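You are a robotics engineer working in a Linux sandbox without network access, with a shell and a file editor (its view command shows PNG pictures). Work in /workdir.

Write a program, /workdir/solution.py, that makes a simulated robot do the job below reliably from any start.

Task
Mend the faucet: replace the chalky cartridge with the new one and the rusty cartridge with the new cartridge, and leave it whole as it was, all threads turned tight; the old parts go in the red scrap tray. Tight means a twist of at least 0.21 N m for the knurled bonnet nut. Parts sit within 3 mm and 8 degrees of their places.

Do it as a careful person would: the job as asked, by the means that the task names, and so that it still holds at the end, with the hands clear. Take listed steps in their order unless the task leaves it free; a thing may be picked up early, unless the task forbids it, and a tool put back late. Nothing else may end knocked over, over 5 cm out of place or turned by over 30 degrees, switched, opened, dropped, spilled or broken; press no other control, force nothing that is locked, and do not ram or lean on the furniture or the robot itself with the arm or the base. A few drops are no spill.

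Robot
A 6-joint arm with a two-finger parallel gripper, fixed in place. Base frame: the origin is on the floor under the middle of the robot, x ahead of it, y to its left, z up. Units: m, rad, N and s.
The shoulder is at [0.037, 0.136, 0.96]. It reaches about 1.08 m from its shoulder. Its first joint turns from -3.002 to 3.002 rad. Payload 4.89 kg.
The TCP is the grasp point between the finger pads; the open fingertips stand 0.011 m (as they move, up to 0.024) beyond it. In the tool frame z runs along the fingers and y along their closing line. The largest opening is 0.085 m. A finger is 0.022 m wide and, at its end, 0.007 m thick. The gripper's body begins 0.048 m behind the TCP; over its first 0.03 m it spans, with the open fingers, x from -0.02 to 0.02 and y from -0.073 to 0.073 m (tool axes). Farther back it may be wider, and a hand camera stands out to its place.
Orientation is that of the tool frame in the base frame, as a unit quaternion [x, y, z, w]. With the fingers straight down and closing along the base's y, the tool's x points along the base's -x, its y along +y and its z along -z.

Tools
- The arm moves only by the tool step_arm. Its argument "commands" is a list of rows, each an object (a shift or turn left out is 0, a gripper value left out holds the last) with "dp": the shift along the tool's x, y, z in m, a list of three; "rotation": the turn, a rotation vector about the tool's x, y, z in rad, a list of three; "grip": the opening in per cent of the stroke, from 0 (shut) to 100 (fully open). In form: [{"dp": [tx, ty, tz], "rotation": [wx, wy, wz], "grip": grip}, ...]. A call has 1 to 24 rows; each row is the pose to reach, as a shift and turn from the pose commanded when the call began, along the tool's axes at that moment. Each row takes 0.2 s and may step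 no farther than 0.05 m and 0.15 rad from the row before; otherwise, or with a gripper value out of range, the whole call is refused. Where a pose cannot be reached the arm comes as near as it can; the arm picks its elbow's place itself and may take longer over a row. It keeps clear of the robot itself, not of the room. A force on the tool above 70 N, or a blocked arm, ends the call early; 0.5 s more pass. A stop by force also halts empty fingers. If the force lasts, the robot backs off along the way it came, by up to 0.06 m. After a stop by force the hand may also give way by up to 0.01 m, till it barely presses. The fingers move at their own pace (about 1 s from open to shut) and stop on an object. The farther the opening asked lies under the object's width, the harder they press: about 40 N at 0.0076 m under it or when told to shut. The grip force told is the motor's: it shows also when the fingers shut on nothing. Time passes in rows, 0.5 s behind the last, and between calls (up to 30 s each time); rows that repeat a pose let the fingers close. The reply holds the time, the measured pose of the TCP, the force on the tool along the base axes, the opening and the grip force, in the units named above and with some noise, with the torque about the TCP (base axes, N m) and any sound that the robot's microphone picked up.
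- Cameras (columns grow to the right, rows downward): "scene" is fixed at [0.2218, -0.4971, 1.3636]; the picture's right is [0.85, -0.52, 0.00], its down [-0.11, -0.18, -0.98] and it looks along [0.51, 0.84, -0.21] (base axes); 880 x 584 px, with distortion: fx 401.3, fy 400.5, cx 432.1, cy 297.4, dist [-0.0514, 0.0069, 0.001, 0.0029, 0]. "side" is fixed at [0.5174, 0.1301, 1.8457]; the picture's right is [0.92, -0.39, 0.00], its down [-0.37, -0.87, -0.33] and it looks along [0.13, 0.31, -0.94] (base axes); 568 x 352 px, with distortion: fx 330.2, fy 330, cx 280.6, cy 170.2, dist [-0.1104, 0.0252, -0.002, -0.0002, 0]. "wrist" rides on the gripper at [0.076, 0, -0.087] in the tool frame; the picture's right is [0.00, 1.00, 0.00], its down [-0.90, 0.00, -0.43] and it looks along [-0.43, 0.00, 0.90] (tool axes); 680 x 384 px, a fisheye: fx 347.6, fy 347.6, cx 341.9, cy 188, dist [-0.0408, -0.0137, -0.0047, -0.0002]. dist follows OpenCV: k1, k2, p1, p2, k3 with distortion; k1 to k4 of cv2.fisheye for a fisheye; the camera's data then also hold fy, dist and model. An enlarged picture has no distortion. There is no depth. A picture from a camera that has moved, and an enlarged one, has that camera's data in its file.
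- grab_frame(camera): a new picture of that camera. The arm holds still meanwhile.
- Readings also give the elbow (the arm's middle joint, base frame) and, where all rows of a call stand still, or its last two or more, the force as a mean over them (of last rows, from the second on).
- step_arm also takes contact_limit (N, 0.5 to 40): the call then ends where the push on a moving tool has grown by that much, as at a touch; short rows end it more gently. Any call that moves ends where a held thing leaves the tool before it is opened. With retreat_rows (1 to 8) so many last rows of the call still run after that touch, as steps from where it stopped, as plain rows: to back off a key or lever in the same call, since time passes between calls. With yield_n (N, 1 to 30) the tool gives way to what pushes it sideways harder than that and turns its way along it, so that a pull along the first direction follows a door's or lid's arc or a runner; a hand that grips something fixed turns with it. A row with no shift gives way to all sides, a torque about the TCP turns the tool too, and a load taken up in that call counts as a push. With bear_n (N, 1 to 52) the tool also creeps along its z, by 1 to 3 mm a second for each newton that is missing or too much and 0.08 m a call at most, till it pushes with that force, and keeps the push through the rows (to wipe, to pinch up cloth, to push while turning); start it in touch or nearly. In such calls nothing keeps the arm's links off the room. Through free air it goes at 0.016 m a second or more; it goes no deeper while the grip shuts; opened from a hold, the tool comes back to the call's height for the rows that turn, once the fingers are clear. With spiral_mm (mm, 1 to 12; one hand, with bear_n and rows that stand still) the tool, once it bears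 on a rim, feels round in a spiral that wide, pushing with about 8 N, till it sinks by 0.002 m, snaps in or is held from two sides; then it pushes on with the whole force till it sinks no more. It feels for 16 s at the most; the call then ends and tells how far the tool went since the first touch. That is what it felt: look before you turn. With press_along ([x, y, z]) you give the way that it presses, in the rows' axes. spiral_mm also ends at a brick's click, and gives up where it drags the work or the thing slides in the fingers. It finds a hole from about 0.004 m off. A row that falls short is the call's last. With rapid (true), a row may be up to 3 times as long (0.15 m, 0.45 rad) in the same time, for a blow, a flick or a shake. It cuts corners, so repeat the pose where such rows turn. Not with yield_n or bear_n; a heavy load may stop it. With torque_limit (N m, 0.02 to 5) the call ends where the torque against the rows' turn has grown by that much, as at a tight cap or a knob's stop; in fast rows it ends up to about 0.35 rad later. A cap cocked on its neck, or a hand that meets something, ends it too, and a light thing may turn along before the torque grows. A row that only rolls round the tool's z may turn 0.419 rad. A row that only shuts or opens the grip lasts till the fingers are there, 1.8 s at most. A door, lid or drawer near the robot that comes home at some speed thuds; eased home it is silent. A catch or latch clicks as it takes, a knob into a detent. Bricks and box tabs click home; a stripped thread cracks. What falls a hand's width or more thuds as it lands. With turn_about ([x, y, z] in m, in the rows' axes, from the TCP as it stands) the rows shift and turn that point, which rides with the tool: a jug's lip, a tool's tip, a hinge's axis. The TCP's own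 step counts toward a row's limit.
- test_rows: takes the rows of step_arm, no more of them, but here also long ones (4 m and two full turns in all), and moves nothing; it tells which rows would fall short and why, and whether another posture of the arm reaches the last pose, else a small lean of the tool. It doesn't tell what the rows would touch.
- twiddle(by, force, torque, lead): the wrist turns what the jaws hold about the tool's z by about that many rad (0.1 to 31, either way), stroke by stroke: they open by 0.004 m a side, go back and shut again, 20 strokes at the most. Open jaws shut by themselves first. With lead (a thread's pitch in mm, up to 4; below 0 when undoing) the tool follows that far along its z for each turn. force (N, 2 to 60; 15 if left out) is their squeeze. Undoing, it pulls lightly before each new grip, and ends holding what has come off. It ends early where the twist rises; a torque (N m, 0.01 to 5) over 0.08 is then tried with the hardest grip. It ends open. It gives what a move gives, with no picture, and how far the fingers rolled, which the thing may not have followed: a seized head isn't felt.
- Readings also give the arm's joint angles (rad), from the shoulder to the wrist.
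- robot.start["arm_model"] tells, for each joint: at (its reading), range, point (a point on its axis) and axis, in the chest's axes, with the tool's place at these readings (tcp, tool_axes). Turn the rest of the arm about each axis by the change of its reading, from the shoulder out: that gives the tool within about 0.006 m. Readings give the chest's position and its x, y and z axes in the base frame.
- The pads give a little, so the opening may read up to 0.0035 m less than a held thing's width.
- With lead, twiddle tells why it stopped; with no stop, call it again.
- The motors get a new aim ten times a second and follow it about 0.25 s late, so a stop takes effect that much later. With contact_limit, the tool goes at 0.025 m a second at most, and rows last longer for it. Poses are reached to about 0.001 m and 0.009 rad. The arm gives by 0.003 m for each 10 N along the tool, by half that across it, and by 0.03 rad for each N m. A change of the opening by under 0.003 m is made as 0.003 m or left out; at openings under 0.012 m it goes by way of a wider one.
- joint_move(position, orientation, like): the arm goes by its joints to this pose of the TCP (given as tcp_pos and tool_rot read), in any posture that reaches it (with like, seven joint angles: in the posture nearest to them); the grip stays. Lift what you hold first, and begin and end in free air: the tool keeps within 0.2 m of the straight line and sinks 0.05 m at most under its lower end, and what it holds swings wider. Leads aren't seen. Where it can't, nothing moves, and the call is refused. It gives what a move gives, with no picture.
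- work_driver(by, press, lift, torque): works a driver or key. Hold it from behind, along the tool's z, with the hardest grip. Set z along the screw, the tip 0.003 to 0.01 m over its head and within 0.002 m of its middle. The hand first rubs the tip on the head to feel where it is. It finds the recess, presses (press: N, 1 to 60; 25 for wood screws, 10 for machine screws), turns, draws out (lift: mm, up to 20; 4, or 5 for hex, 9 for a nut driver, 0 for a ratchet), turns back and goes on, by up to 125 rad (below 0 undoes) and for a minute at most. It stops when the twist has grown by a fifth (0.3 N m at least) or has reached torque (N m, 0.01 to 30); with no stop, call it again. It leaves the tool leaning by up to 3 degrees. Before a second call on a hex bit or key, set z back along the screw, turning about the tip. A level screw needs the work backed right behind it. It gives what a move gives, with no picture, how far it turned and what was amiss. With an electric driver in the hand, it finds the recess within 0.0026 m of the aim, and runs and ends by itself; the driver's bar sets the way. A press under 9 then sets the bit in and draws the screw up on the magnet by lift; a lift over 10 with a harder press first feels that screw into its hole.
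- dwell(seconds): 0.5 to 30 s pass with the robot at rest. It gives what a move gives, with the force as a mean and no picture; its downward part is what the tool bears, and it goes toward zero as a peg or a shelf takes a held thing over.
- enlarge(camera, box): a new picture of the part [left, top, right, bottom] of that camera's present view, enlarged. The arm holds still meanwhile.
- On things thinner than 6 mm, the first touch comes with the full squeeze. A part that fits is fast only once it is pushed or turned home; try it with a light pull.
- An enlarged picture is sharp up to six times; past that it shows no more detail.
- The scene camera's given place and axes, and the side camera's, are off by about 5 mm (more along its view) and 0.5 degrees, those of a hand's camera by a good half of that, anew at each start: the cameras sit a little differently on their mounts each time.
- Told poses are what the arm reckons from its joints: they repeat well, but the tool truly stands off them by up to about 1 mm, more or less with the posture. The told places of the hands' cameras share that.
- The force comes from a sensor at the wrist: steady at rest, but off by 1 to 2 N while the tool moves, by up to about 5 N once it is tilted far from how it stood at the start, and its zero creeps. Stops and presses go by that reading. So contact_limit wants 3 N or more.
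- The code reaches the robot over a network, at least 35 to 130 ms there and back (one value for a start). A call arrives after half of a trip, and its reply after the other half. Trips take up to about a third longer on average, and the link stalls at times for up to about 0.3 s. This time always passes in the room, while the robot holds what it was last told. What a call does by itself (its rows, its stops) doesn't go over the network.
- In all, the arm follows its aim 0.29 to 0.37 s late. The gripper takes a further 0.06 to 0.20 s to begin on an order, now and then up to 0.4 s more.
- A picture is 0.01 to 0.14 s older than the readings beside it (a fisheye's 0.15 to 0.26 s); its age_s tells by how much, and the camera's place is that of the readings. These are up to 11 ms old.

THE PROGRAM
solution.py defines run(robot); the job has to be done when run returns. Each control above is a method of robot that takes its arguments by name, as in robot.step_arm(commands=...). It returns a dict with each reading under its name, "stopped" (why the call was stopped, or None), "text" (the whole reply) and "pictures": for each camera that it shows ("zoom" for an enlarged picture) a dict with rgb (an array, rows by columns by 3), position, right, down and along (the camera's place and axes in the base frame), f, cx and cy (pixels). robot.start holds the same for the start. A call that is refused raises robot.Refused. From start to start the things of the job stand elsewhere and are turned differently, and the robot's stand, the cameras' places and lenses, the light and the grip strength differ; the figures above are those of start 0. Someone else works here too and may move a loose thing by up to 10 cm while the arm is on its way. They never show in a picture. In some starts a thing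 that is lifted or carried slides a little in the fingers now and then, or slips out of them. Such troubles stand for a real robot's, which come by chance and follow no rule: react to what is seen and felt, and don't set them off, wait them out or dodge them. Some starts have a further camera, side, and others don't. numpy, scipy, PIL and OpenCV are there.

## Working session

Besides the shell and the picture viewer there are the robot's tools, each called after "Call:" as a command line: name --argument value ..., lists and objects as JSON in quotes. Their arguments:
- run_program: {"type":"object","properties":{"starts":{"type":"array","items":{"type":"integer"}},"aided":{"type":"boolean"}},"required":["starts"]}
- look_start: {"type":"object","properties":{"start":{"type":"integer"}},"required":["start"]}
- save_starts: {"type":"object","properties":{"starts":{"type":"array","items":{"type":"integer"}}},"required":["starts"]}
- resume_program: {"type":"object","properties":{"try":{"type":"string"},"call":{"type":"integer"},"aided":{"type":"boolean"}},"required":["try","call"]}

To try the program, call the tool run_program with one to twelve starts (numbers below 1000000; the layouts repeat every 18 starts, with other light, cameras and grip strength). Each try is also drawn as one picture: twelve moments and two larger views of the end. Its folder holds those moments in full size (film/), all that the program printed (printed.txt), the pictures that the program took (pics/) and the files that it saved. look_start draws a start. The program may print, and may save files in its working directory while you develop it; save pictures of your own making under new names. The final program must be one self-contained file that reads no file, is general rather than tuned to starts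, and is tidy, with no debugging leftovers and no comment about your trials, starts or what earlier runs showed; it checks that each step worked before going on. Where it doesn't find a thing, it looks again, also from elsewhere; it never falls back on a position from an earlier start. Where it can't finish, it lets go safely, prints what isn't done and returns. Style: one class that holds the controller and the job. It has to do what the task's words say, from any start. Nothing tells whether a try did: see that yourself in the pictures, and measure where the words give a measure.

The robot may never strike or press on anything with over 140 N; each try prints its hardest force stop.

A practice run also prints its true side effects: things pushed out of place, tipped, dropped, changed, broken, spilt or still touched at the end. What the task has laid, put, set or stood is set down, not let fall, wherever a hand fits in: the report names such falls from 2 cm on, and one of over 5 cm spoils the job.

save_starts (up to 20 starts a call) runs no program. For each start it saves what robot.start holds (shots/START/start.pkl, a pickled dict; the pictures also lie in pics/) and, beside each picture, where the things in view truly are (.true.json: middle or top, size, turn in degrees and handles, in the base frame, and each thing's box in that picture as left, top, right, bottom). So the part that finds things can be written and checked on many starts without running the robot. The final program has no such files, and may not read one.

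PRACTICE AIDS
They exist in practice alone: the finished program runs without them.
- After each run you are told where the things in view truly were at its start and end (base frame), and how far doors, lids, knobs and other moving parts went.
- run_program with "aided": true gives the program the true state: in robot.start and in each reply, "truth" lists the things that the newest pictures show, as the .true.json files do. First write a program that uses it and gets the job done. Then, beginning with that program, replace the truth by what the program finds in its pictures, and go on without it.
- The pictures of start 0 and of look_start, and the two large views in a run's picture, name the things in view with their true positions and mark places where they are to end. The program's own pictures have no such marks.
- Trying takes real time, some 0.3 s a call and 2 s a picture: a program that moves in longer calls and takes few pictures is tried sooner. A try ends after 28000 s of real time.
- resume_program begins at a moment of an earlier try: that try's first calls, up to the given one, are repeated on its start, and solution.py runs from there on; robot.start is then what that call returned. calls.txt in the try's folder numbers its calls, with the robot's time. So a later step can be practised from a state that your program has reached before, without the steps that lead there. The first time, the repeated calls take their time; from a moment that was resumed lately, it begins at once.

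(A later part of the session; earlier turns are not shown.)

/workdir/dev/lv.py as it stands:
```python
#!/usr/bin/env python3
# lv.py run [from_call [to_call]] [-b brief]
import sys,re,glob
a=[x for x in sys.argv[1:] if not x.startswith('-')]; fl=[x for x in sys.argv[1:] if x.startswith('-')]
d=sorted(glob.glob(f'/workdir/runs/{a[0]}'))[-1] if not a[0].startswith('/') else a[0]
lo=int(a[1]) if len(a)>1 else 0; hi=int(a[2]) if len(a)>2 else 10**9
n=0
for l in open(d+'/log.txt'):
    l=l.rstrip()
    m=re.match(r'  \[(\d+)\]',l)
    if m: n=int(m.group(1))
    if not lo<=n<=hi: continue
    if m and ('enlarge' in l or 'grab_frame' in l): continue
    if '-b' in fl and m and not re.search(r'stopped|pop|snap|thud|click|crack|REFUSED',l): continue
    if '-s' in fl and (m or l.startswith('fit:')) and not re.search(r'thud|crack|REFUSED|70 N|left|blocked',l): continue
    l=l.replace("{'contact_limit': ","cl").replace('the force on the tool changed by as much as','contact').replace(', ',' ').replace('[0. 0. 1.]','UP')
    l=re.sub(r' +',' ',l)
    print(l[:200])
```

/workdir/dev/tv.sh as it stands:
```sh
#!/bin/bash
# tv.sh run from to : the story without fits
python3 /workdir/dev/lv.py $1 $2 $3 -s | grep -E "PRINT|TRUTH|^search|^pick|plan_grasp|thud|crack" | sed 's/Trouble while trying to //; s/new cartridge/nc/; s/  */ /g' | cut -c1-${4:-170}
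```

Call:
run_program --starts '[500,501,502,503,504,505,506,507,508,509,510,511]' --aided true

```text
start 500: the program ran to its end; ended at 1318 s after 652 calls; force stops 0; side effects: none; picture: runs/029_start500/film.png
truly, at the start (base frame, m): demonstration faucet middle [0.74, -0.202, 0.849], turned -93.0 degrees; new cartridge middle [0.679, 0.09, 0.804], turned -156.0 degrees; new cartridge middle [0.741, 0.06, 0.804], turned 125.0 degrees; hot handle middle [0.746, -0.101, 0.86], turned -93.0 degrees; cold handle middle [0.735, -0.304, 0.86], turned -93.0 degrees; scrap top [0.731, -0.493, 0.764], turned -85.0 degrees; plywood cartridge holder middle [0.698, 0.065, 0.772], turned -114.0 degrees; outlet tailpiece middle [0.941, -0.123, 0.791], turned 156.0 degrees; outlet union nut middle [0.949, -0.107, 0.791], turned -24.0 degrees; clear check valve middle [0.974, -0.051, 0.791], turned -24.0 degrees
truly, at the end (base frame, m): demonstration faucet middle [0.74, -0.203, 0.849], turned -93.0 degrees; new cartridge middle [0.734, -0.305, 0.856], turned 91.0 degrees; hot handle middle [0.746, -0.101, 0.86], turned -95.0 degrees; cold handle middle [0.733, -0.305, 0.86], turned -94.0 degrees; chalky cartridge middle [0.72, -0.471, 0.796], turned -126.0 degrees; rusty cartridge middle [0.72, -0.535, 0.796], turned -108.0 degrees; scrap top [0.731, -0.493, 0.764], turned -85.0 degrees; red scrap tray middle [0.731, -0.493, 0.772], turned -85.0 degrees; blue parts tray middle [0.915, -0.425, 0.77], turned -88.0 degrees; grey tailpiece middle [0.91, -0.69, 0.82], turned 90.0 degrees; grey union nut middle [0.91, -0.69, 0.801], turned -90.0 degrees; grey pipe union middle [0.91, -0.69, 0.782], turned -90.0 degrees
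truly, parts that move: desk sign back leaf turns from -20 (shut) to 0 (open) degrees: 0 at the start, 0 to 0 on the way, 0 at the end
[464] fit the new cold cartridge: the new cartridge slipped out
[652] The faucet is mended.

start 501: the program ran to its end; ended at 1321 s after 645 calls; force stops 0; side effects: none; picture: runs/029_start501/film.png
truly, at the start (base frame, m): demonstration faucet middle [0.384, 0.676, 0.849], turned -49.0 degrees; new cartridge middle [0.177, 0.908, 0.804], turned 47.0 degrees; new cartridge middle [0.127, 0.905, 0.804], turned 135.0 degrees; hot handle middle [0.317, 0.753, 0.86], turned -49.0 degrees; cold handle middle [0.45, 0.598, 0.86], turned -49.0 degrees; scrap top [0.563, 0.44, 0.764], turned -36.0 degrees; red scrap tray middle [0.563, 0.44, 0.772], turned -36.0 degrees
truly, at the end (base frame, m): demonstration faucet middle [0.383, 0.674, 0.849], turned -49.0 degrees; new cartridge middle [0.317, 0.751, 0.856], turned 32.0 degrees; new cartridge middle [0.451, 0.597, 0.856], turned 105.0 degrees; hot handle middle [0.317, 0.752, 0.86], turned -50.0 degrees; cold handle middle [0.45, 0.597, 0.86], turned -49.0 degrees; chalky cartridge middle [0.536, 0.443, 0.796], turned -82.0 degrees; rusty cartridge middle [0.588, 0.403, 0.796], turned -64.0 degrees; scrap top [0.563, 0.44, 0.764], turned -36.0 degrees; red scrap tray middle [0.563, 0.44, 0.772], turned -36.0 degrees; grey tailpiece middle [0.813, 0.474, 0.82], turned 135.0 degrees; grey union nut middle [0.813, 0.474, 0.801], turned -45.0 degrees; grey pipe union middle [0.813, 0.474, 0.782], turned -45.0 degrees; spare tailpiece o-ring middle [0.873, 0.4, 0.791], turned -45.0 degrees; blue parts tray middle [0.629, 0.665, 0.77], turned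 -43.0 degrees; spare tailpiece middle [0.873, 0.4, 0.776], turned -45.0 degrees
truly, parts that move: desk sign back leaf turns from -20 (shut) to 0 (open) degrees: 0 at the start, 0 to 0 on the way, 0 at the end
[645] The faucet is mended.

start 502: the program ran to its end; ended at 1290 s after 643 calls; force stops 0; side effects: none; picture: runs/029_start502/film.png
truly, at the start (base frame, m): demonstration faucet middle [0.331, 0.534, 0.849], turned -58.0 degrees; new cartridge middle [0.124, 0.873, 0.772], turned 160.0 degrees; new cartridge middle [0.117, 0.719, 0.804], turned 159.0 degrees; hot handle middle [0.277, 0.62, 0.86], turned -58.0 degrees; cold handle middle [0.384, 0.447, 0.86], turned -58.0 degrees; scrap top [0.563, 0.32, 0.764], turned -47.0 degrees; plywood cartridge holder middle [0.137, 0.755, 0.772], turned -38.0 degrees; outlet tailpiece middle [0.434, 0.755, 0.791], turned -159.0 degrees; outlet union nut middle [0.428, 0.772, 0.791], turned 21.0 degrees
truly, at the end (base frame, m): demonstration faucet middle [0.33, 0.534, 0.849], turned -58.0 degrees; new cartridge middle [0.383, 0.447, 0.856], turned 20.0 degrees; new cartridge middle [0.277, 0.62, 0.856], turned 144.0 degrees; hot handle middle [0.276, 0.62, 0.86], turned -60.0 degrees; cold handle middle [0.384, 0.447, 0.86], turned -59.0 degrees; chalky cartridge middle [0.542, 0.326, 0.796], turned -103.0 degrees; rusty cartridge middle [0.578, 0.27, 0.796], turned -88.0 degrees; scrap top [0.563, 0.32, 0.764], turned -47.0 degrees; red scrap tray middle [0.563, 0.32, 0.772], turned -47.0 degrees; grey tailpiece middle [0.813, 0.332, 0.82], turned 135.0 degrees; grey union nut middle [0.813, 0.332, 0.801], turned -45.0 degrees; grey pipe union middle [0.813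, 0.332, 0.782], turned -45.0 degrees; blue parts tray middle [0.629, 0.523, 0.77], turned -43.0 degrees; spare tailpiece o-ring middle [0.873, 0.258, 0.791], turned -45.0 degrees; spare tailpiece middle [0.873, 0.258, 0.776], turned -45.0 degrees
truly, parts that move: desk sign back leaf turns from -20 (shut) to 0 (open) degrees: 0 at the start, 0 to 0 on the way, 0 at the end
[643] The faucet is mended.

start 503: the program ran to its end; ended at 1328 s after 654 calls; force stops 0; side effects: none; picture: runs/029_start503/film.png
truly, at the start (base frame, m): demonstration faucet middle [0.438, 0.61, 0.849], turned -45.0 degrees; new cartridge middle [0.285, 0.861, 0.772], turned 93.0 degrees; new cartridge middle [0.19, 0.79, 0.804], turned 62.0 degrees; hot handle middle [0.367, 0.682, 0.86], turned -45.0 degrees; cold handle middle [0.51, 0.537, 0.86], turned -45.0 degrees; scrap top [0.639, 0.403, 0.764], turned -39.0 degrees; red scrap tray middle [0.639, 0.403, 0.772], turned -39.0 degrees
truly, at the end (base frame, m): demonstration faucet middle [0.438, 0.609, 0.849], turned -45.0 degrees; new cartridge middle [0.51, 0.537, 0.856], turned 50.0 degrees; new cartridge middle [0.366, 0.68, 0.856], turned 63.0 degrees; hot handle middle [0.365, 0.681, 0.86], turned -45.0 degrees; cold handle middle [0.51, 0.537, 0.86], turned -45.0 degrees; chalky cartridge middle [0.615, 0.41, 0.796], turned -75.0 degrees; rusty cartridge middle [0.662, 0.366, 0.796], turned -59.0 degrees; scrap top [0.639, 0.403, 0.764], turned -39.0 degrees
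truly, parts that move: desk sign back leaf turns from -20 (shut) to 0 (open) degrees: 0 at the start, 0 to 0 on the way, 0 at the end
[654] The faucet is mended.

start 504: the program ran to its end; ended at 19494 s after 9706 calls; force stops 0; side effects: none; picture: runs/029_start504/film.png
truly, at the start (base frame, m): demonstration faucet middle [0.655, 0.356, 0.849], turned -64.0 degrees; new cartridge middle [0.394, 0.588, 0.804], turned 143.0 degrees; new cartridge middle [0.437, 0.688, 0.772], turned 40.0 degrees; hot handle middle [0.61, 0.448, 0.86], turned -64.0 degrees; cold handle middle [0.7, 0.265, 0.86], turned -64.0 degrees; scrap top [0.902, 0.147, 0.764], turned -73.0 degrees
truly, at the end (base frame, m): demonstration faucet middle [0.654, 0.356, 0.849], turned -64.0 degrees; new cartridge middle [0.609, 0.448, 0.856], turned 112.0 degrees; new cartridge middle [0.699, 0.265, 0.856], turned 42.0 degrees; hot handle middle [0.609, 0.448, 0.86], turned -64.0 degrees; knurled bonnet nut middle [0.699, 0.265, 0.853], turned 64.0 degrees; cold handle middle [0.899, 0.274, 0.795], turned -166.0 degrees; chalky cartridge middle [0.892, 0.158, 0.796], turned -94.0 degrees; rusty cartridge middle [0.9, 0.102, 0.796], turned -79.0 degrees; scrap top [0.903, 0.142, 0.764], turned -73.0 degrees; plywood cartridge holder middle [0.469, 0.561, 0.772], turned -47.0 degrees
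truly, parts that move: desk sign back leaf turns from -20 (shut) to 0 (open) degrees: 0 at the start, 0 to 0 on the way, 0 at the end; kit box lid flap turns from 90 (shut) to 0 (open) degrees: -0 at the start, -0 to -0 on the way, -0 at the end; kit box left lid wing turns from 90 (shut) to 0 (open) degrees: 0 at the start, 0 to 0 on the way, 0 at the end; kit box lid turns from 90 (shut) to 0 (open) degrees: -0 at the start, -0 to -0 on the way, -0 at the end; white ball valve handle turns from 90 (shut) to 0 (open) degrees: 0 at the start, 0 to 0 on the way, 0 at the end
[625] put on the cold handle: the cold handle slipped out
[655] put on the cold handle: no room to put the cold handle
[661] Trouble while recovering: no room to put the cold handle
[1120] put on the cold handle: cannot find the cold handle
[2463] put on the cold handle: cannot make out the cold handle
[5114] put on the cold handle: missed the cold handle
[6113] put on the cold handle: cannot make out the cold handle
[9410] put on the cold handle: missed the cold handle
[9706] Trouble while recovering: a pose is out of reach
[9706] Not done: put on the cold handle; make sure that the chalky cartridge is in the tray; make sure that the rusty cartridge is in the tray

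start 505: the program ran to its end; ended at 1355 s after 654 calls; force stops 0; side effects: none; picture: runs/029_start505/film.png
truly, at the start (base frame, m): demonstration faucet middle [0.645, 0.348, 0.849], turned -47.0 degrees; new cartridge middle [0.394, 0.665, 0.772], turned 48.0 degrees; new cartridge middle [0.449, 0.57, 0.804], turned -147.0 degrees; hot handle middle [0.575, 0.422, 0.86], turned -47.0 degrees; cold handle middle [0.715, 0.274, 0.86], turned -47.0 degrees; scrap top [0.865, 0.172, 0.764], turned -52.0 degrees; plywood cartridge holder middle [0.493, 0.585, 0.772], turned -41.0 degrees
truly, at the end (base frame, m): demonstration faucet middle [0.645, 0.348, 0.849], turned -47.0 degrees; new cartridge middle [0.715, 0.273, 0.856], turned -16.0 degrees; new cartridge middle [0.575, 0.421, 0.856], turned 168.0 degrees; hot handle middle [0.575, 0.422, 0.86], turned -48.0 degrees; cold handle middle [0.715, 0.273, 0.86], turned -47.0 degrees; chalky cartridge middle [0.841, 0.183, 0.796], turned -77.0 degrees; rusty cartridge middle [0.877, 0.132, 0.796], turned -61.0 degrees; scrap top [0.865, 0.172, 0.764], turned -52.0 degrees; red scrap tray middle [0.865, 0.172, 0.772], turned -52.0 degrees; grey tailpiece middle [1.131, 0.156, 0.82], turned 135.0 degrees; blue parts tray middle [0.948, 0.346, 0.77], turned -43.0 degrees; grey union nut middle [1.131, 0.156, 0.801], turned -45.0 degrees; grey pipe union middle [1.131, 0.156, 0.782], turned -45.0 degrees
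truly, parts that move: desk sign back leaf turns from -20 (shut) to 0 (open) degrees: 0 at the start, 0 to 0 on the way, 0 at the end; kit box left lid wing turns from 90 (shut) to 0 (open) degrees: 0 at the start, 0 to 0 on the way, 0 at the end
[366] take off the cold handle: the arm was stopped (stopped in row 13: the held thing left the tool; the commanded pose is now the measured one)
[367] Trouble while recovering: the cold handle slipped out
[654] The faucet is mended.

start 506: the program ran to its end; ended at 1295 s after 656 calls; force stops 0; side effects: none; picture: runs/029_start506/film.png
truly, at the start (base frame, m): demonstration faucet middle [0.334, 0.672, 0.849], turned -42.0 degrees; new cartridge middle [0.055, 0.888, 0.772], turned -21.0 degrees; new cartridge middle [0.153, 0.913, 0.804], turned 80.0 degrees; hot handle middle [0.258, 0.741, 0.86], turned -42.0 degrees; cold handle middle [0.409, 0.604, 0.86], turned -42.0 degrees; scrap top [0.529, 0.464, 0.764], turned -48.0 degrees; red scrap tray middle [0.529, 0.464, 0.772], turned -48.0 degrees
truly, at the end (base frame, m): demonstration faucet middle [0.333, 0.672, 0.849], turned -42.0 degrees; new cartridge middle [0.408, 0.604, 0.856], turned -84.0 degrees; new cartridge middle [0.258, 0.741, 0.856], turned 51.0 degrees; hot handle middle [0.258, 0.741, 0.86], turned -43.0 degrees; cold handle middle [0.409, 0.604, 0.86], turned -42.0 degrees; chalky cartridge middle [0.525, 0.449, 0.796], turned -72.0 degrees; rusty cartridge middle [0.526, 0.501, 0.796], turned -57.0 degrees; scrap top [0.529, 0.464, 0.764], turned -48.0 degrees
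truly, parts that move: desk sign back leaf turns from -20 (shut) to 0 (open) degrees: 0 at the start, 0 to 0 on the way, 0 at the end; kit box left lid wing turns from 90 (shut) to 0 (open) degrees: 0 at the start, 0 to 0 on the way, 0 at the end; kit box left back ear turns from 90 (shut) to 0 (open) degrees: -0 at the start, -0 to -0 on the way, -0 at the end; kit box left side turns from 90 (shut) to 0 (open) degrees: -0 at the start, -0 to -0 on the way, -0 at the end; kit box left front ear turns from 90 (shut) to 0 (open) degrees: -0 at the start, -0 to -0 on the way, -0 at the end
[656] The faucet is mended.

start 507: the program ran to its end; ended at 1247 s after 639 calls; force stops 0; side effects: none; picture: runs/029_start507/film.png
truly, at the start (base frame, m): demonstration faucet middle [0.274, 0.626, 0.849], turned -45.0 degrees; new cartridge middle [0.114, 0.771, 0.804], turned -63.0 degrees; new cartridge middle [0.035, 0.78, 0.804], turned -169.0 degrees; hot handle middle [0.202, 0.698, 0.86], turned -45.0 degrees; cold handle middle [0.347, 0.555, 0.86], turned -45.0 degrees; scrap top [0.495, 0.398, 0.764], turned -50.0 degrees; red scrap tray middle [0.495, 0.398, 0.772], turned -50.0 degrees
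truly, at the end (base frame, m): demonstration faucet middle [0.274, 0.626, 0.849], turned -45.0 degrees; new cartridge middle [0.201, 0.698, 0.856], turned -48.0 degrees; new cartridge middle [0.346, 0.555, 0.856], turned 117.0 degrees; hot handle middle [0.201, 0.698, 0.86], turned -44.0 degrees; cold handle middle [0.347, 0.555, 0.86], turned -45.0 degrees; chalky cartridge middle [0.494, 0.382, 0.796], turned -89.0 degrees; rusty cartridge middle [0.482, 0.431, 0.796], turned -60.0 degrees; scrap top [0.495, 0.398, 0.764], turned -50.0 degrees
truly, parts that move: desk sign back leaf turns from -20 (shut) to 0 (open) degrees: 0 at the start, 0 to 0 on the way, 0 at the end
[639] The faucet is mended.

start 508: the program ran to its end; ended at 1459 s after 719 calls; force stops 0; side effects: none; picture: runs/029_start508/film.png
truly, at the start (base frame, m): demonstration faucet middle [0.293, 0.613, 0.849], turned -46.0 degrees; new cartridge middle [0.039, 0.841, 0.804], turned -18.0 degrees; new cartridge middle [0.03, 0.764, 0.772], turned -55.0 degrees; hot handle middle [0.222, 0.687, 0.86], turned -46.0 degrees; cold handle middle [0.363, 0.54, 0.86], turned -46.0 degrees; scrap top [0.456, 0.385, 0.764], turned -25.0 degrees; red scrap tray middle [0.456, 0.385, 0.772], turned -25.0 degrees
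truly, at the end (base frame, m): demonstration faucet middle [0.293, 0.613, 0.849], turned -47.0 degrees; new cartridge middle [0.223, 0.687, 0.856], turned -16.0 degrees; new cartridge middle [0.363, 0.538, 0.856], turned -101.0 degrees; hot handle middle [0.223, 0.687, 0.86], turned -46.0 degrees; cold handle middle [0.363, 0.538, 0.86], turned -46.0 degrees; chalky cartridge middle [0.428, 0.381, 0.796], turned -76.0 degrees; rusty cartridge middle [0.487, 0.367, 0.796], turned -45.0 degrees; scrap top [0.456, 0.385, 0.764], turned -25.0 degrees
truly, parts that move: desk sign back leaf turns from -20 (shut) to 0 (open) degrees: 0 at the start, 0 to 0 on the way, 0 at the end
[179] fit the new hot cartridge: the new cartridge slipped out
[719] The faucet is mended.

start 509: the program ran to its end; ended at 1418 s after 683 calls; force stops 0; side effects: none; picture: runs/029_start509/film.png
truly, at the start (base frame, m): demonstration faucet middle [0.663, 0.341, 0.849], turned -27.0 degrees; new cartridge middle [0.575, 0.544, 0.772], turned 126.0 degrees; new cartridge middle [0.483, 0.681, 0.772], turned 24.0 degrees; hot handle middle [0.572, 0.387, 0.86], turned -27.0 degrees; cold handle middle [0.754, 0.295, 0.86], turned -27.0 degrees; scrap top [0.857, 0.12, 0.764], turned -39.0 degrees; plywood cartridge holder middle [0.453, 0.571, 0.772], turned -56.0 degrees
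truly, at the end (base frame, m): demonstration faucet middle [0.663, 0.342, 0.849], turned -27.0 degrees; new cartridge middle [0.754, 0.296, 0.856], turned 71.0 degrees; new cartridge middle [0.572, 0.388, 0.856], turned -20.0 degrees; hot handle middle [0.572, 0.388, 0.86], turned -27.0 degrees; cold handle middle [0.754, 0.296, 0.86], turned -26.0 degrees; chalky cartridge middle [0.827, 0.126, 0.796], turned -57.0 degrees; rusty cartridge middle [0.88, 0.081, 0.796], turned -42.0 degrees; scrap top [0.857, 0.12, 0.764], turned -39.0 degrees
truly, parts that move: desk sign back leaf turns from -20 (shut) to 0 (open) degrees: 0 at the start, 0 to 0 on the way, 0 at the end
[683] The faucet is mended.

start 510: the program ran to its end; ended at 1334 s after 666 calls; force stops 0; side effects: none; picture: runs/029_start510/film.png
truly, at the start (base frame, m): demonstration faucet middle [0.349, 0.678, 0.849], turned -43.0 degrees; new cartridge middle [0.206, 0.949, 0.772], turned -33.0 degrees; new cartridge middle [0.176, 0.809, 0.804], turned -114.0 degrees; hot handle middle [0.274, 0.747, 0.86], turned -43.0 degrees; cold handle middle [0.424, 0.609, 0.86], turned -43.0 degrees; scrap top [0.547, 0.438, 0.764], turned -57.0 degrees
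truly, at the end (base frame, m): demonstration faucet middle [0.348, 0.678, 0.849], turned -43.0 degrees; new cartridge middle [0.424, 0.609, 0.856], turned 17.0 degrees; new cartridge middle [0.274, 0.747, 0.856], turned -99.0 degrees; hot handle middle [0.273, 0.747, 0.86], turned -43.0 degrees; cold handle middle [0.424, 0.609, 0.86], turned -44.0 degrees; chalky cartridge middle [0.556, 0.402, 0.796], turned -73.0 degrees; rusty cartridge middle [0.525, 0.451, 0.796], turned -57.0 degrees; scrap top [0.548, 0.438, 0.764], turned -57.0 degrees
truly, parts that move: desk sign back leaf turns from -20 (shut) to 0 (open) degrees: 0 at the start, 0 to 0 on the way, 0 at the end
[666] The faucet is mended.

start 511: the program ran to its end; ended at 1512 s after 726 calls; force stops 0; side effects: none; picture: runs/029_start511/film.png
truly, at the start (base frame, m): demonstration faucet middle [0.335, 0.614, 0.849], turned -46.0 degrees; new cartridge middle [0.106, 0.93, 0.772], turned 13.0 degrees; new cartridge middle [0.101, 0.756, 0.772], turned 134.0 degrees; hot handle middle [0.265, 0.688, 0.86], turned -46.0 degrees; cold handle middle [0.405, 0.54, 0.86], turned -46.0 degrees; scrap top [0.538, 0.377, 0.764], turned -29.0 degrees; red scrap tray middle [0.538, 0.377, 0.772], turned -29.0 degrees; grey tailpiece middle [0.813, 0.403, 0.82], turned 135.0 degrees; grey union nut middle [0.813, 0.403, 0.801], turned -45.0 degrees
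truly, at the end (base frame, m): demonstration faucet middle [0.335, 0.613, 0.849], turned -46.0 degrees; new cartridge middle [0.405, 0.54, 0.856], turned -90.0 degrees; new cartridge middle [0.265, 0.687, 0.856], turned -169.0 degrees; hot handle middle [0.265, 0.687, 0.86], turned -46.0 degrees; cold handle middle [0.405, 0.539, 0.86], turned -46.0 degrees; chalky cartridge middle [0.511, 0.378, 0.796], turned -90.0 degrees; rusty cartridge middle [0.569, 0.342, 0.796], turned -77.0 degrees; scrap top [0.538, 0.377, 0.764], turned -29.0 degrees; red scrap tray middle [0.538, 0.377, 0.772], turned -29.0 degrees; grey tailpiece middle [0.813, 0.403, 0.82], turned 135.0 degrees; grey union nut middle [0.813, 0.403, 0.801], turned -45.0 degrees; grey pipe union middle [0.813, 0.403, 0.782], turned -45.0 degrees; blue parts tray middle [0.629, 0.594, 0.77], turned -43.0 degrees; spare tailpiece o-ring middle [0.873, 0.329, 0.791], turned -45.0 degrees; spare tailpiece middle [0.873, 0.329, 0.776], turned -45.0 degrees
truly, parts that move: desk sign back leaf turns from -20 (shut) to 0 (open) degrees: 0 at the start, 0 to 0 on the way, 0 at the end; kit box lid flap turns from 90 (shut) to 0 (open) degrees: -0 at the start, -0 to -0 on the way, -0 at the end
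[510] fit the new cold cartridge: the new cartridge slipped out
[726] The faucet is mended.
```

```bash
cd /workdir/dev; cp main.py main_v7.py; ./tv.sh 029_start504 600 700 190 | head -50
```

```text
plan_grasp: cold nut [0.6994 0.2659 0.872 ] z[-0.0001 -0. -1. ] y[-0.1961 0.9806 0. ] w0.033 useful True cost 0.60
plan_grasp: cold nut [0.6996 0.2657 0.872 ] z[-0.0001 -0. -1. ] y[-0.1961 0.9806 0. ] w0.033 useful True cost 0.60
plan_grasp: cold handle [0.7839 0.4296 0.8189] z[-0.0001 -0.0001 -1. ] y[-0.832 0.5547 0. ] w0.0435 useful True cost 0.01
plan_grasp: cold handle [0.7839 0.4296 0.8189] z[-0.0001 -0.0001 -1. ] y[-0.832 0.5547 0. ] w0.0435 useful True cost 0.01
plan_grasp: cold handle [0.7839 0.4296 0.8189] z[-0.0001 -0.0001 -1. ] y[-0.832 0.5547 0. ] w0.0435 useful True cost 0.01
pick cold handle [0.7839 0.4296 0.761 ] UP
TRUTH cold handle [0.857 0.479 0.782] yaw 75.0 tilt 89
TRUTH blue parts tray [0.951 0.344 0.77] yaw -43.0 tilt 0
PRINT put on the cold handle: the cold handle slipped out
TRUTH cold handle [0.898 0.577 0.782] yaw -111.0 tilt 89
TRUTH cold handle [0.906 0.601 0.782] yaw -113.0 tilt 89
search cold handle [0.7679 0.3921 0.761 ] UP
plan_grasp: cold handle [0.8983 0.5982 0.7843] z[ 0.3982 0.3623 -0.8427] y[-0.684 0.7294 -0.0095] w0.07988642456704884 useful False cost 4.36
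plan_grasp: cold handle [0.9011 0.5916 0.7854] z[ 0.2187 0.6267 -0.7479] y[-0.9476 0.3194 -0.0095] w0.0711 useful False cost 4.34
plan_grasp: cold handle [0.8995 0.5975 0.7843] z[ 0.3996 0.3607 -0.8427] y[-0.681 0.7322 -0.0095] w0.07988642456704884 useful False cost 4.36
plan_grasp: cold handle [0.8995 0.5975 0.7843] z[ 0.3996 0.3607 -0.8427] y[-0.681 0.7322 -0.0095] w0.07988642456704884 useful False cost 4.36
pick cold handle [0.8723 0.6132 0.7838] [ 0.9422 -0.335 0.0095]
PRINT put on the cold handle: no room to put the cold handle
TRUTH cold handle [0.569 0.537 1.067] yaw 37.0 tilt 108
TRUTH cold handle [0.703 0.267 1.067] yaw 13.0 tilt 108
PRINT Trouble while recovering: no room to put the cold handle
TRUTH cold handle [0.702 0.267 0.995] yaw 13.0 tilt 108
TRUTH cold handle [0.703 0.267 0.924] yaw 13.0 tilt 108
TRUTH cold handle [0.907 0.28 0.799] yaw -162.0 tilt 168
TRUTH rusty cartridge [0.9 0.102 0.796] yaw -79.0 tilt 0
TRUTH red scrap tray [0.903 0.142 0.772] yaw -73.0 tilt 0
TRUTH blue parts tray [0.953 0.346 0.77] yaw -43.0 tilt 0
TRUTH cold handle [0.899 0.274 0.795] yaw -166.0 tilt 180
search cold handle [0.6798 0.2929 1.0806] [ 0.6502 -0.6894 -0.3195]
```

```bash
cd /workdir/dev && wc -l main.py && sed -n 1,420p main.py
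```

```text
1562 main.py
"""Change both cartridges of a two-handle faucet, guided by the hand camera and the wrist force."""

from types import SimpleNamespace as Record

import cv2
import numpy as np
from scipy import ndimage
from scipy.interpolate import interp1d
from scipy.spatial.transform import Rotation, Slerp

UP = np.array([0.0, 0.0, 1.0])
SPACE, PLANE, FIXED = np.eye(3), np.eye(3)[:2], np.zeros((0, 3))

# A part is a stack of drums (low, high, radius, surface), measured from its foot along its axis.
# Each of its "grips" tells how near to the foot the fingertips may come and how wide it is there; the first
# is the one for fitting it, with the hand leaning by "lean" at most. "bite" is how far the fingertips pass
# the point gripped, "lying" the slope of the axis of a part on its side, "waist" the middle of its colour.
PAINT, PLAIN, HOLE = 1, 0, -1
HANDLE = dict(
    height=0.071, radius=0.0215, waist=0.0246, lying=0.0,
    grips=[(0.036, 0.0435), (0.003, 0.043)], lean=0.15, bite=0.012,
    shape=[(0, 0.0202, 0.0215, PLAIN), (0.0202, 0.0291, 0.0215, PAINT), (0.0291, 0.063, 0.0215, PLAIN),
           (0.063, 0.0695, 0.018, PLAIN), (0.0695, 0.0711, 0.0134, PAINT)])
NUT = dict(
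    height=0.0163, radius=0.0165, waist=0.008, lying=0.0,
    grips=[(0.003, 0.033)], lean=0.3, bite=0.005,
    shape=[(0, 0.0148, 0.0164, PAINT), (0.0148, 0.0163, 0.0158, PAINT),
           (0, 0.0113, 0.0134, HOLE), (0.0113, 0.0163, 0.0077, HOLE)])
NEW_CARTRIDGE = dict(
    height=0.064, radius=0.0114, waist=0.024, lying=0.08,
    grips=[(0.0345, 0.0137), (0.004, 0.0186), (-0.004, 0.0186), (0.048, 0.0082)], lean=0.55, bite=0.005,
    shape=[(0, 0.0031, 0.0085, PLAIN), (0.0031, 0.0205, 0.0093, PAINT), (0.0205, 0.0224, 0.0094, PLAIN),
           (0.0224, 0.0292, 0.0093, PAINT), (0.0292, 0.032, 0.0114, PAINT), (0.032, 0.046, 0.0067, PAINT),
           (0.046, 0.064, 0.0041, PLAIN)])
OLD_CARTRIDGE = dict(
    NEW_CARTRIDGE,
    shape=[(0, 0.0031, 0.0085, PLAIN), (0.0031, 0.0292, 0.0093, PAINT), (0.0292, 0.032, 0.0114, PAINT),
           (0.032, 0.046, 0.0067, PAINT), (0.046, 0.064, 0.0041, PAINT)])
VALVE = dict(
    height=0.029, radius=0.013, lying=0.0,
    shape=[(0.0025, 0.0275, 0.0129, PAINT), (0.0275, 0.029, 0.0122, PAINT), (0.029, 0.02905, 0.0103, PLAIN)])

# The faucet; heights count from the seat, where the feet of cartridge and handle rest.
VALVE_SPACING = 0.204
DECK_HALF_SIZE, OVERHANG = (0.16, 0.075), 0.009
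DECK, UNDERSIDE, TABLE, SPOUT = -0.0045, -0.0205, -0.0645, 0.116
SPOUT_SETBACK, SPOUT_LENGTH, SPOUT_RADIUS, ROSE_RADIUS = 0.03, 0.085, 0.012, 0.025
TRAY_FLOOR = TABLE + 0.004
NUT_TIGHT, NUT_LOOSE, NUT_WIDTH = 0.0203, 0.0265, 0.033
LEAD = 0.0015 / (2 * np.pi)
TIGHT_ENOUGH, TIGHT_AIM = 0.25, 0.31

REACH, STROKE = 0.81, 2.75
STIFFNESS = 3000.0
WIDE, PLAY, LEAST_PLAY = 0.085, 0.016, 0.007
HOVER = 0.06
LEANS = [1e-4, 0.13, 0.26, 0.33, 0.4, 0.5, 0.65, 0.8, 1.0]
CELL = 0.002
CLUTTER_HEIGHT = 0.06
GOOD_FIT = 0.5
TRAY_RED = 0.3
ROUNDS, TROUBLES = 30, 12

# Where the faucet is looked for: the swing of the arm from its first pose, and the lean of the hand.
LOOKOUTS = [(0.0, 0.0), (-0.5, 0.0), (0.5, 0.0), (-0.25, -0.25), (0.25, -0.25), (-0.8, -0.25), (0.8, -0.25),
            (-1.2, 0.0), (1.2, 0.0)]


class FaucetJob:
    """The job, with the arm's controller and the measuring that it needs.

    A pose of the hand is a place and a rotation matrix ("tool"); a pose of a part is a foot and an axis.
    Whatever goes wrong raises RuntimeError, and the step in hand is then begun again with a fresh look.
    """

    def __init__(self, robot):
        self.robot = robot
        self.read(robot.start)
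        self.aim = self.tcp, self.tool
        self.rests = 1
        self.shoulder = np.array(robot.start["chest position"]) + [0.06, 0.0, 0.0]
        self.mount = np.zeros(6)
        self.cast = np.ones(3)
        self.lens = self.make_view(robot.start["pictures"]["wrist"])
        self.valves, self.parts, self.spares = [], [], []
        self.held = None
        self.seat = self.grid = self.smooth = self.tray = None

    # ------------------------------------------------------------------ the job

    def run(self):
        steps = [("find the faucet", self.find_faucet, ()), ("find the new cartridges", self.find_spares, ())]
        sides = list(enumerate((("hot", "chalky"), ("cold", "rusty"))))
        for index, (side, worn) in sides:
            steps += [(goal, step, (index,)) for goal, step in (
                (f"take off the {side} handle", self.take_off_handle),
                (f"take off the {side} nut", self.take_off_nut),
                (f"put the {worn} cartridge in the scrap tray", self.scrap_cartridge),
                (f"fit the new {side} cartridge", self.fit_cartridge),
                (f"put on and tighten the {side} nut", self.fit_nut),
                (f"put on the {side} handle", self.fit_handle))]
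        steps += [(f"make sure that the {worn} cartridge is in the tray", self.scrap_cartridge, (index,))
                  for index, (_, worn) in sides]
        while steps and self.carry_out(*steps[0]):
            steps.pop(0)
        self.attempt(self.drop_off, lambda: self.let_go(rise=0.15))
        print("Not done: " + "; ".join(goal for goal, _, _ in steps) if steps else "The faucet is mended.")

    def carry_out(self, goal, step, indices):
        """Repeat a step, which looks and then acts, until its look shows that the goal is met."""
        troubles = 0
        for _ in range(ROUNDS):
            try:
                if step(*(self.valves[index] for index in indices)):
                    return True
            except (RuntimeError, self.robot.Refused) as trouble:
                print(f"Trouble while trying to {goal}: {trouble}")
                self.attempt(self.drop_off, self.let_go)
                troubles += 1
                if troubles == TROUBLES:
                    break
                if troubles % 2 == 0:
                    self.attempt(self.survey, self.make_room, self.drop_off, self.let_go)
        return False

    def attempt(self, *actions):
        """Try each of these remedies, whatever became of the one before."""
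        for action in actions:
            try:
                action()
            except (RuntimeError, self.robot.Refused) as trouble:
                print(f"Trouble while recovering: {trouble}")

    def find_faucet(self):
        handles = self.find_handles()
        self.seat = np.mean([handle.foot[2] for handle in handles])
        for handle, side, worn, strength in zip(handles, ("hot", "cold"), ("chalky", "rusty"), (0.09, 0.15)):
            valve = self.make_part(VALVE, f"{side} valve", "brass", 0.3, handle.foot)
            valve.handle, valve.new = handle, None
            valve.nut = self.make_part(NUT, f"{side} nut", "brass", 0.3, handle.foot + NUT_TIGHT * UP)
            valve.old = self.make_part(OLD_CARTRIDGE, f"{worn} cartridge", "brass", strength, handle.foot)
            handle.valve = valve.nut.valve = valve.old.valve = valve
            valve.mapped = valve.opened = valve.sighted = valve.tight = valve.snapped = valve.scrapped = False
            valve.turned = 0.0
            self.valves.append(valve)
            self.parts += [valve, handle, valve.nut, valve.old]
        for handle in handles:
            handle.word = self.lettering(handle)
        steps = np.arange(-0.6, 0.6, CELL)
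        self.grid = np.stack(np.meshgrid(steps, steps, 0.0, indexing="ij"), -1)[:, :, 0] + self.frame()[0]
        self.smooth = np.zeros(self.grid.shape[:2], bool)
        return True

    def find_spares(self):
        while len(self.spares) < 2:
            middle, along, _ = self.frame()
            spare = self.make_part(NEW_CARTRIDGE, "new cartridge", "blue", 0.15, middle - 0.25 * along)
            self.search(spare)
            self.spares.append(spare)
            self.parts.append(spare)
        self.spares.sort(key=lambda spare: -spare.axis[2])
        return True

    def take_off_handle(self, valve):
        handle = valve.handle
        if not valve.mapped:
            self.map_table(valve)
        if not valve.opened:
            self.check_faucet(valve)
        grasp = self.locate(handle)
        if self.span(self.middle(handle) - valve.foot) > 0.09 or self.top(handle) < self.seat + 0.02:
            return True
        self.pick(handle, grasp)
        valve.opened = True
        self.lift(limit=40)
        self.park(levels=[TABLE])
        return False

    def check_faucet(self, valve):
        """Put a valve on its handle's axis; if the whole faucet has been moved, find it anew."""
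        self.hover(valve.handle, self.plan_grasp(valve.handle))
        if self.track(valve.handle) and self.rides(valve.handle, valve):
            return self.centre(valve, valve.handle)
        valve.handle.foot, valve.mapped = valve.foot, False
        known, self.valves, self.parts = (self.valves, self.parts), [], []
        try:
            handles = self.find_handles()
        finally:
            self.valves, self.parts = known
        for either, handle in zip(self.valves, handles):
            self.centre(either, handle)
        raise RuntimeError("the faucet has been moved")

    def take_off_nut(self, valve):
        nut = valve.nut
        grasp = self.locate(nut)
        if self.span(self.middle(nut) - valve.foot) > 0.02:
            return True
        if self.rides(nut, valve):
            self.unscrew(valve)
        else:
            self.pick(nut, grasp)
        self.lift()
        self.park()
        return False

    def scrap_cartridge(self, valve):
        old = valve.old
        if valve.scrapped and self.in_tray(old):
            return True
        self.find_tray()
        if self.rides(old, valve) and not (old.lost or old.tried):
            grasp = self.plan_grasp(old)
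        else:
            grasp = self.locate(old)
            if (valve.scrapped or len(old.tried) > 2) and self.in_tray(old):
                return True
        self.pick(old, grasp)
        valve.scrapped = False
        self.lift(limit=40)
        self.put_in_tray()
        valve.scrapped = True
        return False

    def fit_cartridge(self, valve):
        valve.new = spare = valve.new or self.spares.pop(0)
        spare.valve = valve
        if self.rides(spare, valve) and self.sight_valve(valve, spare):
            return True
        if not (valve.sighted or self.rides(spare, valve) or self.sight_valve(valve, valve)):
            raise RuntimeError(f"cannot make out the {valve.name}")
        if self.fetch(spare, self.locate(spare, fitting=True)):
            valve.sighted = False
            self.set_on(valve, 0.0, entry=VALVE["height"], force=10)
        return False

    def fit_nut(self, valve):
        nut = valve.nut
        grasp = self.locate(nut, fitting=True)
        if not self.rides(nut, valve):
            if self.fetch(nut, grasp):
                self.set_on(valve, NUT_LOOSE, entry=NEW_CARTRIDGE["height"], force=3)
        elif valve.tight:
            return True
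        else:
            self.tighten(valve)
        return False

    def fit_handle(self, valve):
        handle = valve.handle
        self.locate(handle, fitting=True)
        handle.twist = self.cap_turn(handle) if self.upright(handle) else 0.0
        if self.rides(handle, valve) and abs(handle.twist) < 0.11 and handle.foot[2] < self.seat + 0.009:
            if valve.snapped:
                return True
            self.press_home(valve)
            return False
        valve.snapped = False
        grasp = self.plan_grasp(handle, fitting=True)
        if self.fetch(handle, grasp):
            tool = self.spin(-handle.twist * UP) @ self.align(valve.foot, UP, grasp.tool)[1]
            self.set_on(valve, 0.0, entry=NEW_CARTRIDGE["height"], force=8, tool=tool)
        return False

    def fetch(self, part, grasp):
        """Take up a part for fitting; one that lies badly is only put down better, and the answer is False."""
        self.pick(part, grasp)
        self.lift(limit=40)
        if grasp.useful and self.upright(part):
            return True
        if grasp.useful:
            self.park(self.next_axis(part, self.tool))
        else:
            self.park()
        return False

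    # ------------------------------------------------------------------ threads and push fits

    def unscrew(self, valve):
        """Turn the nut back stroke by stroke until it follows a light pull, and keep it in the hand."""
        nut = valve.nut
        self.reach_nut(valve)
        for stroke in range(10):
            free, _ = self.regrip(STROKE if stroke else 0.0)
            self.screw(-STROKE - self.roll(*self.aim))
            nut.foot = nut.foot + (self.aim[0] - self.grasp_place(nut, self.aim[1], *nut.grips[0]))[2] * UP
            if self.yields_to_pull(free, 0.0025):
                nut.foot = nut.foot + 0.0025 * UP
                valve.turned = 0.0
                return self.take(nut)
        raise RuntimeError("the nut does not come off")

    def tighten(self, valve):
        """Run the nut down with a grip that slips at the seat, then draw it up to the torque."""
        nut = valve.nut
        nut.foot = valve.foot + max(NUT_LOOSE - valve.turned * LEAD, NUT_TIGHT) * UP
        self.reach_nut(valve)
        light = NUT_WIDTH - 0.002
        self.regrip(0.0, light)
        self.regrip(-np.pi / 2, light)
        free, slack = self.regrip(-STROKE, light)
        while abs(self.torque[2] - slack) < 0.12:
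            if valve.turned > 45:
                valve.turned, nut.lost = 0.0, True
                raise RuntimeError("the nut does not take its thread")
            if self.roll(*self.aim) > STROKE - 0.2:
                free, slack = self.regrip(-STROKE, light)
            self.press(free, 4.0, tolerance=2.0)
            angle = min(1.4, STROKE - self.roll(*self.aim))
            self.screw(angle)
            valve.turned += angle
        if valve.turned * LEAD < 0.4 * (NUT_LOOSE - NUT_TIGHT):
            self.release()
            self.unscrew(valve)
            raise RuntimeError("the nut went on askew")
        _, slack = self.regrip(-1.0)
        twist = 0.0
        for _ in range(40):
            self.screw(0.04)
            twist = max(twist, abs(self.torque[2] - slack))
            if twist > TIGHT_AIM:
                break
        self.release()
        if twist < TIGHT_ENOUGH:
            raise RuntimeError("the nut is not tight")
        nut.foot = valve.foot + NUT_TIGHT * UP
        valve.tight = True

    def reach_nut(self, valve):
        """Bring the open fingers round the nut, on the valve's own axis."""
        nut = valve.nut
        nut.foot, nut.axis = np.append(valve.foot[:2], nut.foot[2]), UP
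        self.approach(self.plain_grasp(nut))

    def screw(self, angle):
        """Roll the hand about its own axis and follow the thread's lead."""
        place, tool = self.aim
        if self.push(place - angle * LEAD * UP, self.spin(-angle * UP) @ tool, turn=0.14):
            raise RuntimeError("turning the nut was stopped")

    def regrip(self, roll, width=0.0):
        """Take the nut anew at this roll of the wrist; tell the force and twist of the free hand."""
        place = np.append(self.aim[0][:2], self.tcp[2])
        self.push(place, self.aim[1])
        self.grip(NUT_WIDTH + 0.014)
        tool = self.aim[1] @ self.spin((roll - self.roll(*self.aim)) * UP)
        self.move(place, tool, turn=0.4, shift=False)
        zero = self.force[2], self.torque[2]
        self.grip(width)
        if abs(self.width - NUT_WIDTH) > 0.004:
            raise RuntimeError("the nut is not between the fingers")
        return zero

    def yields_to_pull(self, free, distance):
        """Whether the gripped thing follows a short pull; if not, the hand goes back."""
        place, tool = self.aim
        self.push(self.tcp + distance * UP, tool, step=0.001)
        if free - self.force[2] < 0.35 * STIFFNESS * distance:
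            return True
        self.push(place, tool)
        return False

    def press_home(self, valve):
        """Press the cap with the shut fingertips, then try the handle with a light pull."""
        handle = valve.handle
        tool = self.facing(self.bearing(valve.foot))
        cap = self.top(handle) + self.tip_reach(0.0)
        place = np.append(valve.foot[:2], cap + 0.006)
        self.move(place + 0.01 * UP, tool)
        self.grip(0.0)
        self.move(place, tool)
        self.send([self.aim] * 12, bear_n=40)
        self.aim, self.rests = (self.tcp, self.tool), 0
        self.move(place + 0.02 * UP, tool)
        handle.foot, handle.axis = valve.foot.copy(), UP
        self.pick(handle, self.plain_grasp(handle))
        valve.snapped = not self.yields_to_pull(self.force[2], 0.0018)
        self.release()

    # ------------------------------------------------------------------ taking and placing

    def pick(self, part, grasp):
        part.tried.append(grasp)
        self.approach(grasp)
        self.grip(0.0)
        if abs(self.width - grasp.width) > 0.004:
            raise RuntimeError(f"missed the {part.name}")
        if self.width > grasp.width + 0.0015 and abs(self.width - 2 * part.radius) > 0.0012:
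            raise RuntimeError(f"something else is between the fingers with the {part.name}")
        part.tried.clear()
        self.take(part)

    def take(self, part):
        """Note that the part is in the hand, and how; the pads centre it, and square its side to themselves."""
        middle, axis = (self.middle(part) - self.tcp) @ self.tool * [1, 0, 1], part.axis @ self.tool
        axis = axis if abs(axis[1]) > 0.7 else self.unit(axis * [1, 0, 1])
        self.held, part.hold = part, (middle - axis * part.height / 2, axis)

    def approach(self, grasp):
        """Go along the open fingers to a grasp, ready to stop at a touch."""
        self.grip(grasp.opening)
        self.travel(grasp.place - 0.03 * grasp.tool[:, 2], grasp.tool)
        if self.push(grasp.place, grasp.tool, step=0.005, contact_limit=6):
            raise RuntimeError("the fingers met something")
        self.settle(grasp.place, grasp.tool)

    def lift(self, limit=12):
        """Raise the held part until it is clear of what is under it; from under a roof it goes aside first."""
        part, (place, tool) = self.held, self.aim
        load, relief = self.load() @ tool.T, self.relief(part)
        roof = self.seat + (SPOUT if self.middle(part)[2] > self.seat + DECK else DECK)
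        zones = self.zones(np.where(relief > roof - 0.001, relief, 0.0))
        starts = place + np.vstack([far * self.flat(np.arange(16) * np.pi / 8) for far in np.arange(0, 0.05, 0.003)])
        points = np.hstack([starts[:, None] + load, self.hand_points(starts, tool[None], self.width)])
        start, stopped = place, None
        if self.gap(points[0], zones[3]) < 0:
            start = starts[np.argmax(self.gap(points, zones[1]) > 0)]
            stopped = self.push(start + 0.006 * UP, tool, step=0.003, contact_limit=6)
        rise = 0.008 - min(self.gap(start + load, relief), 0.0)
        stopped = stopped or self.push(start + rise * UP, tool, step=0.003, contact_limit=limit)
```

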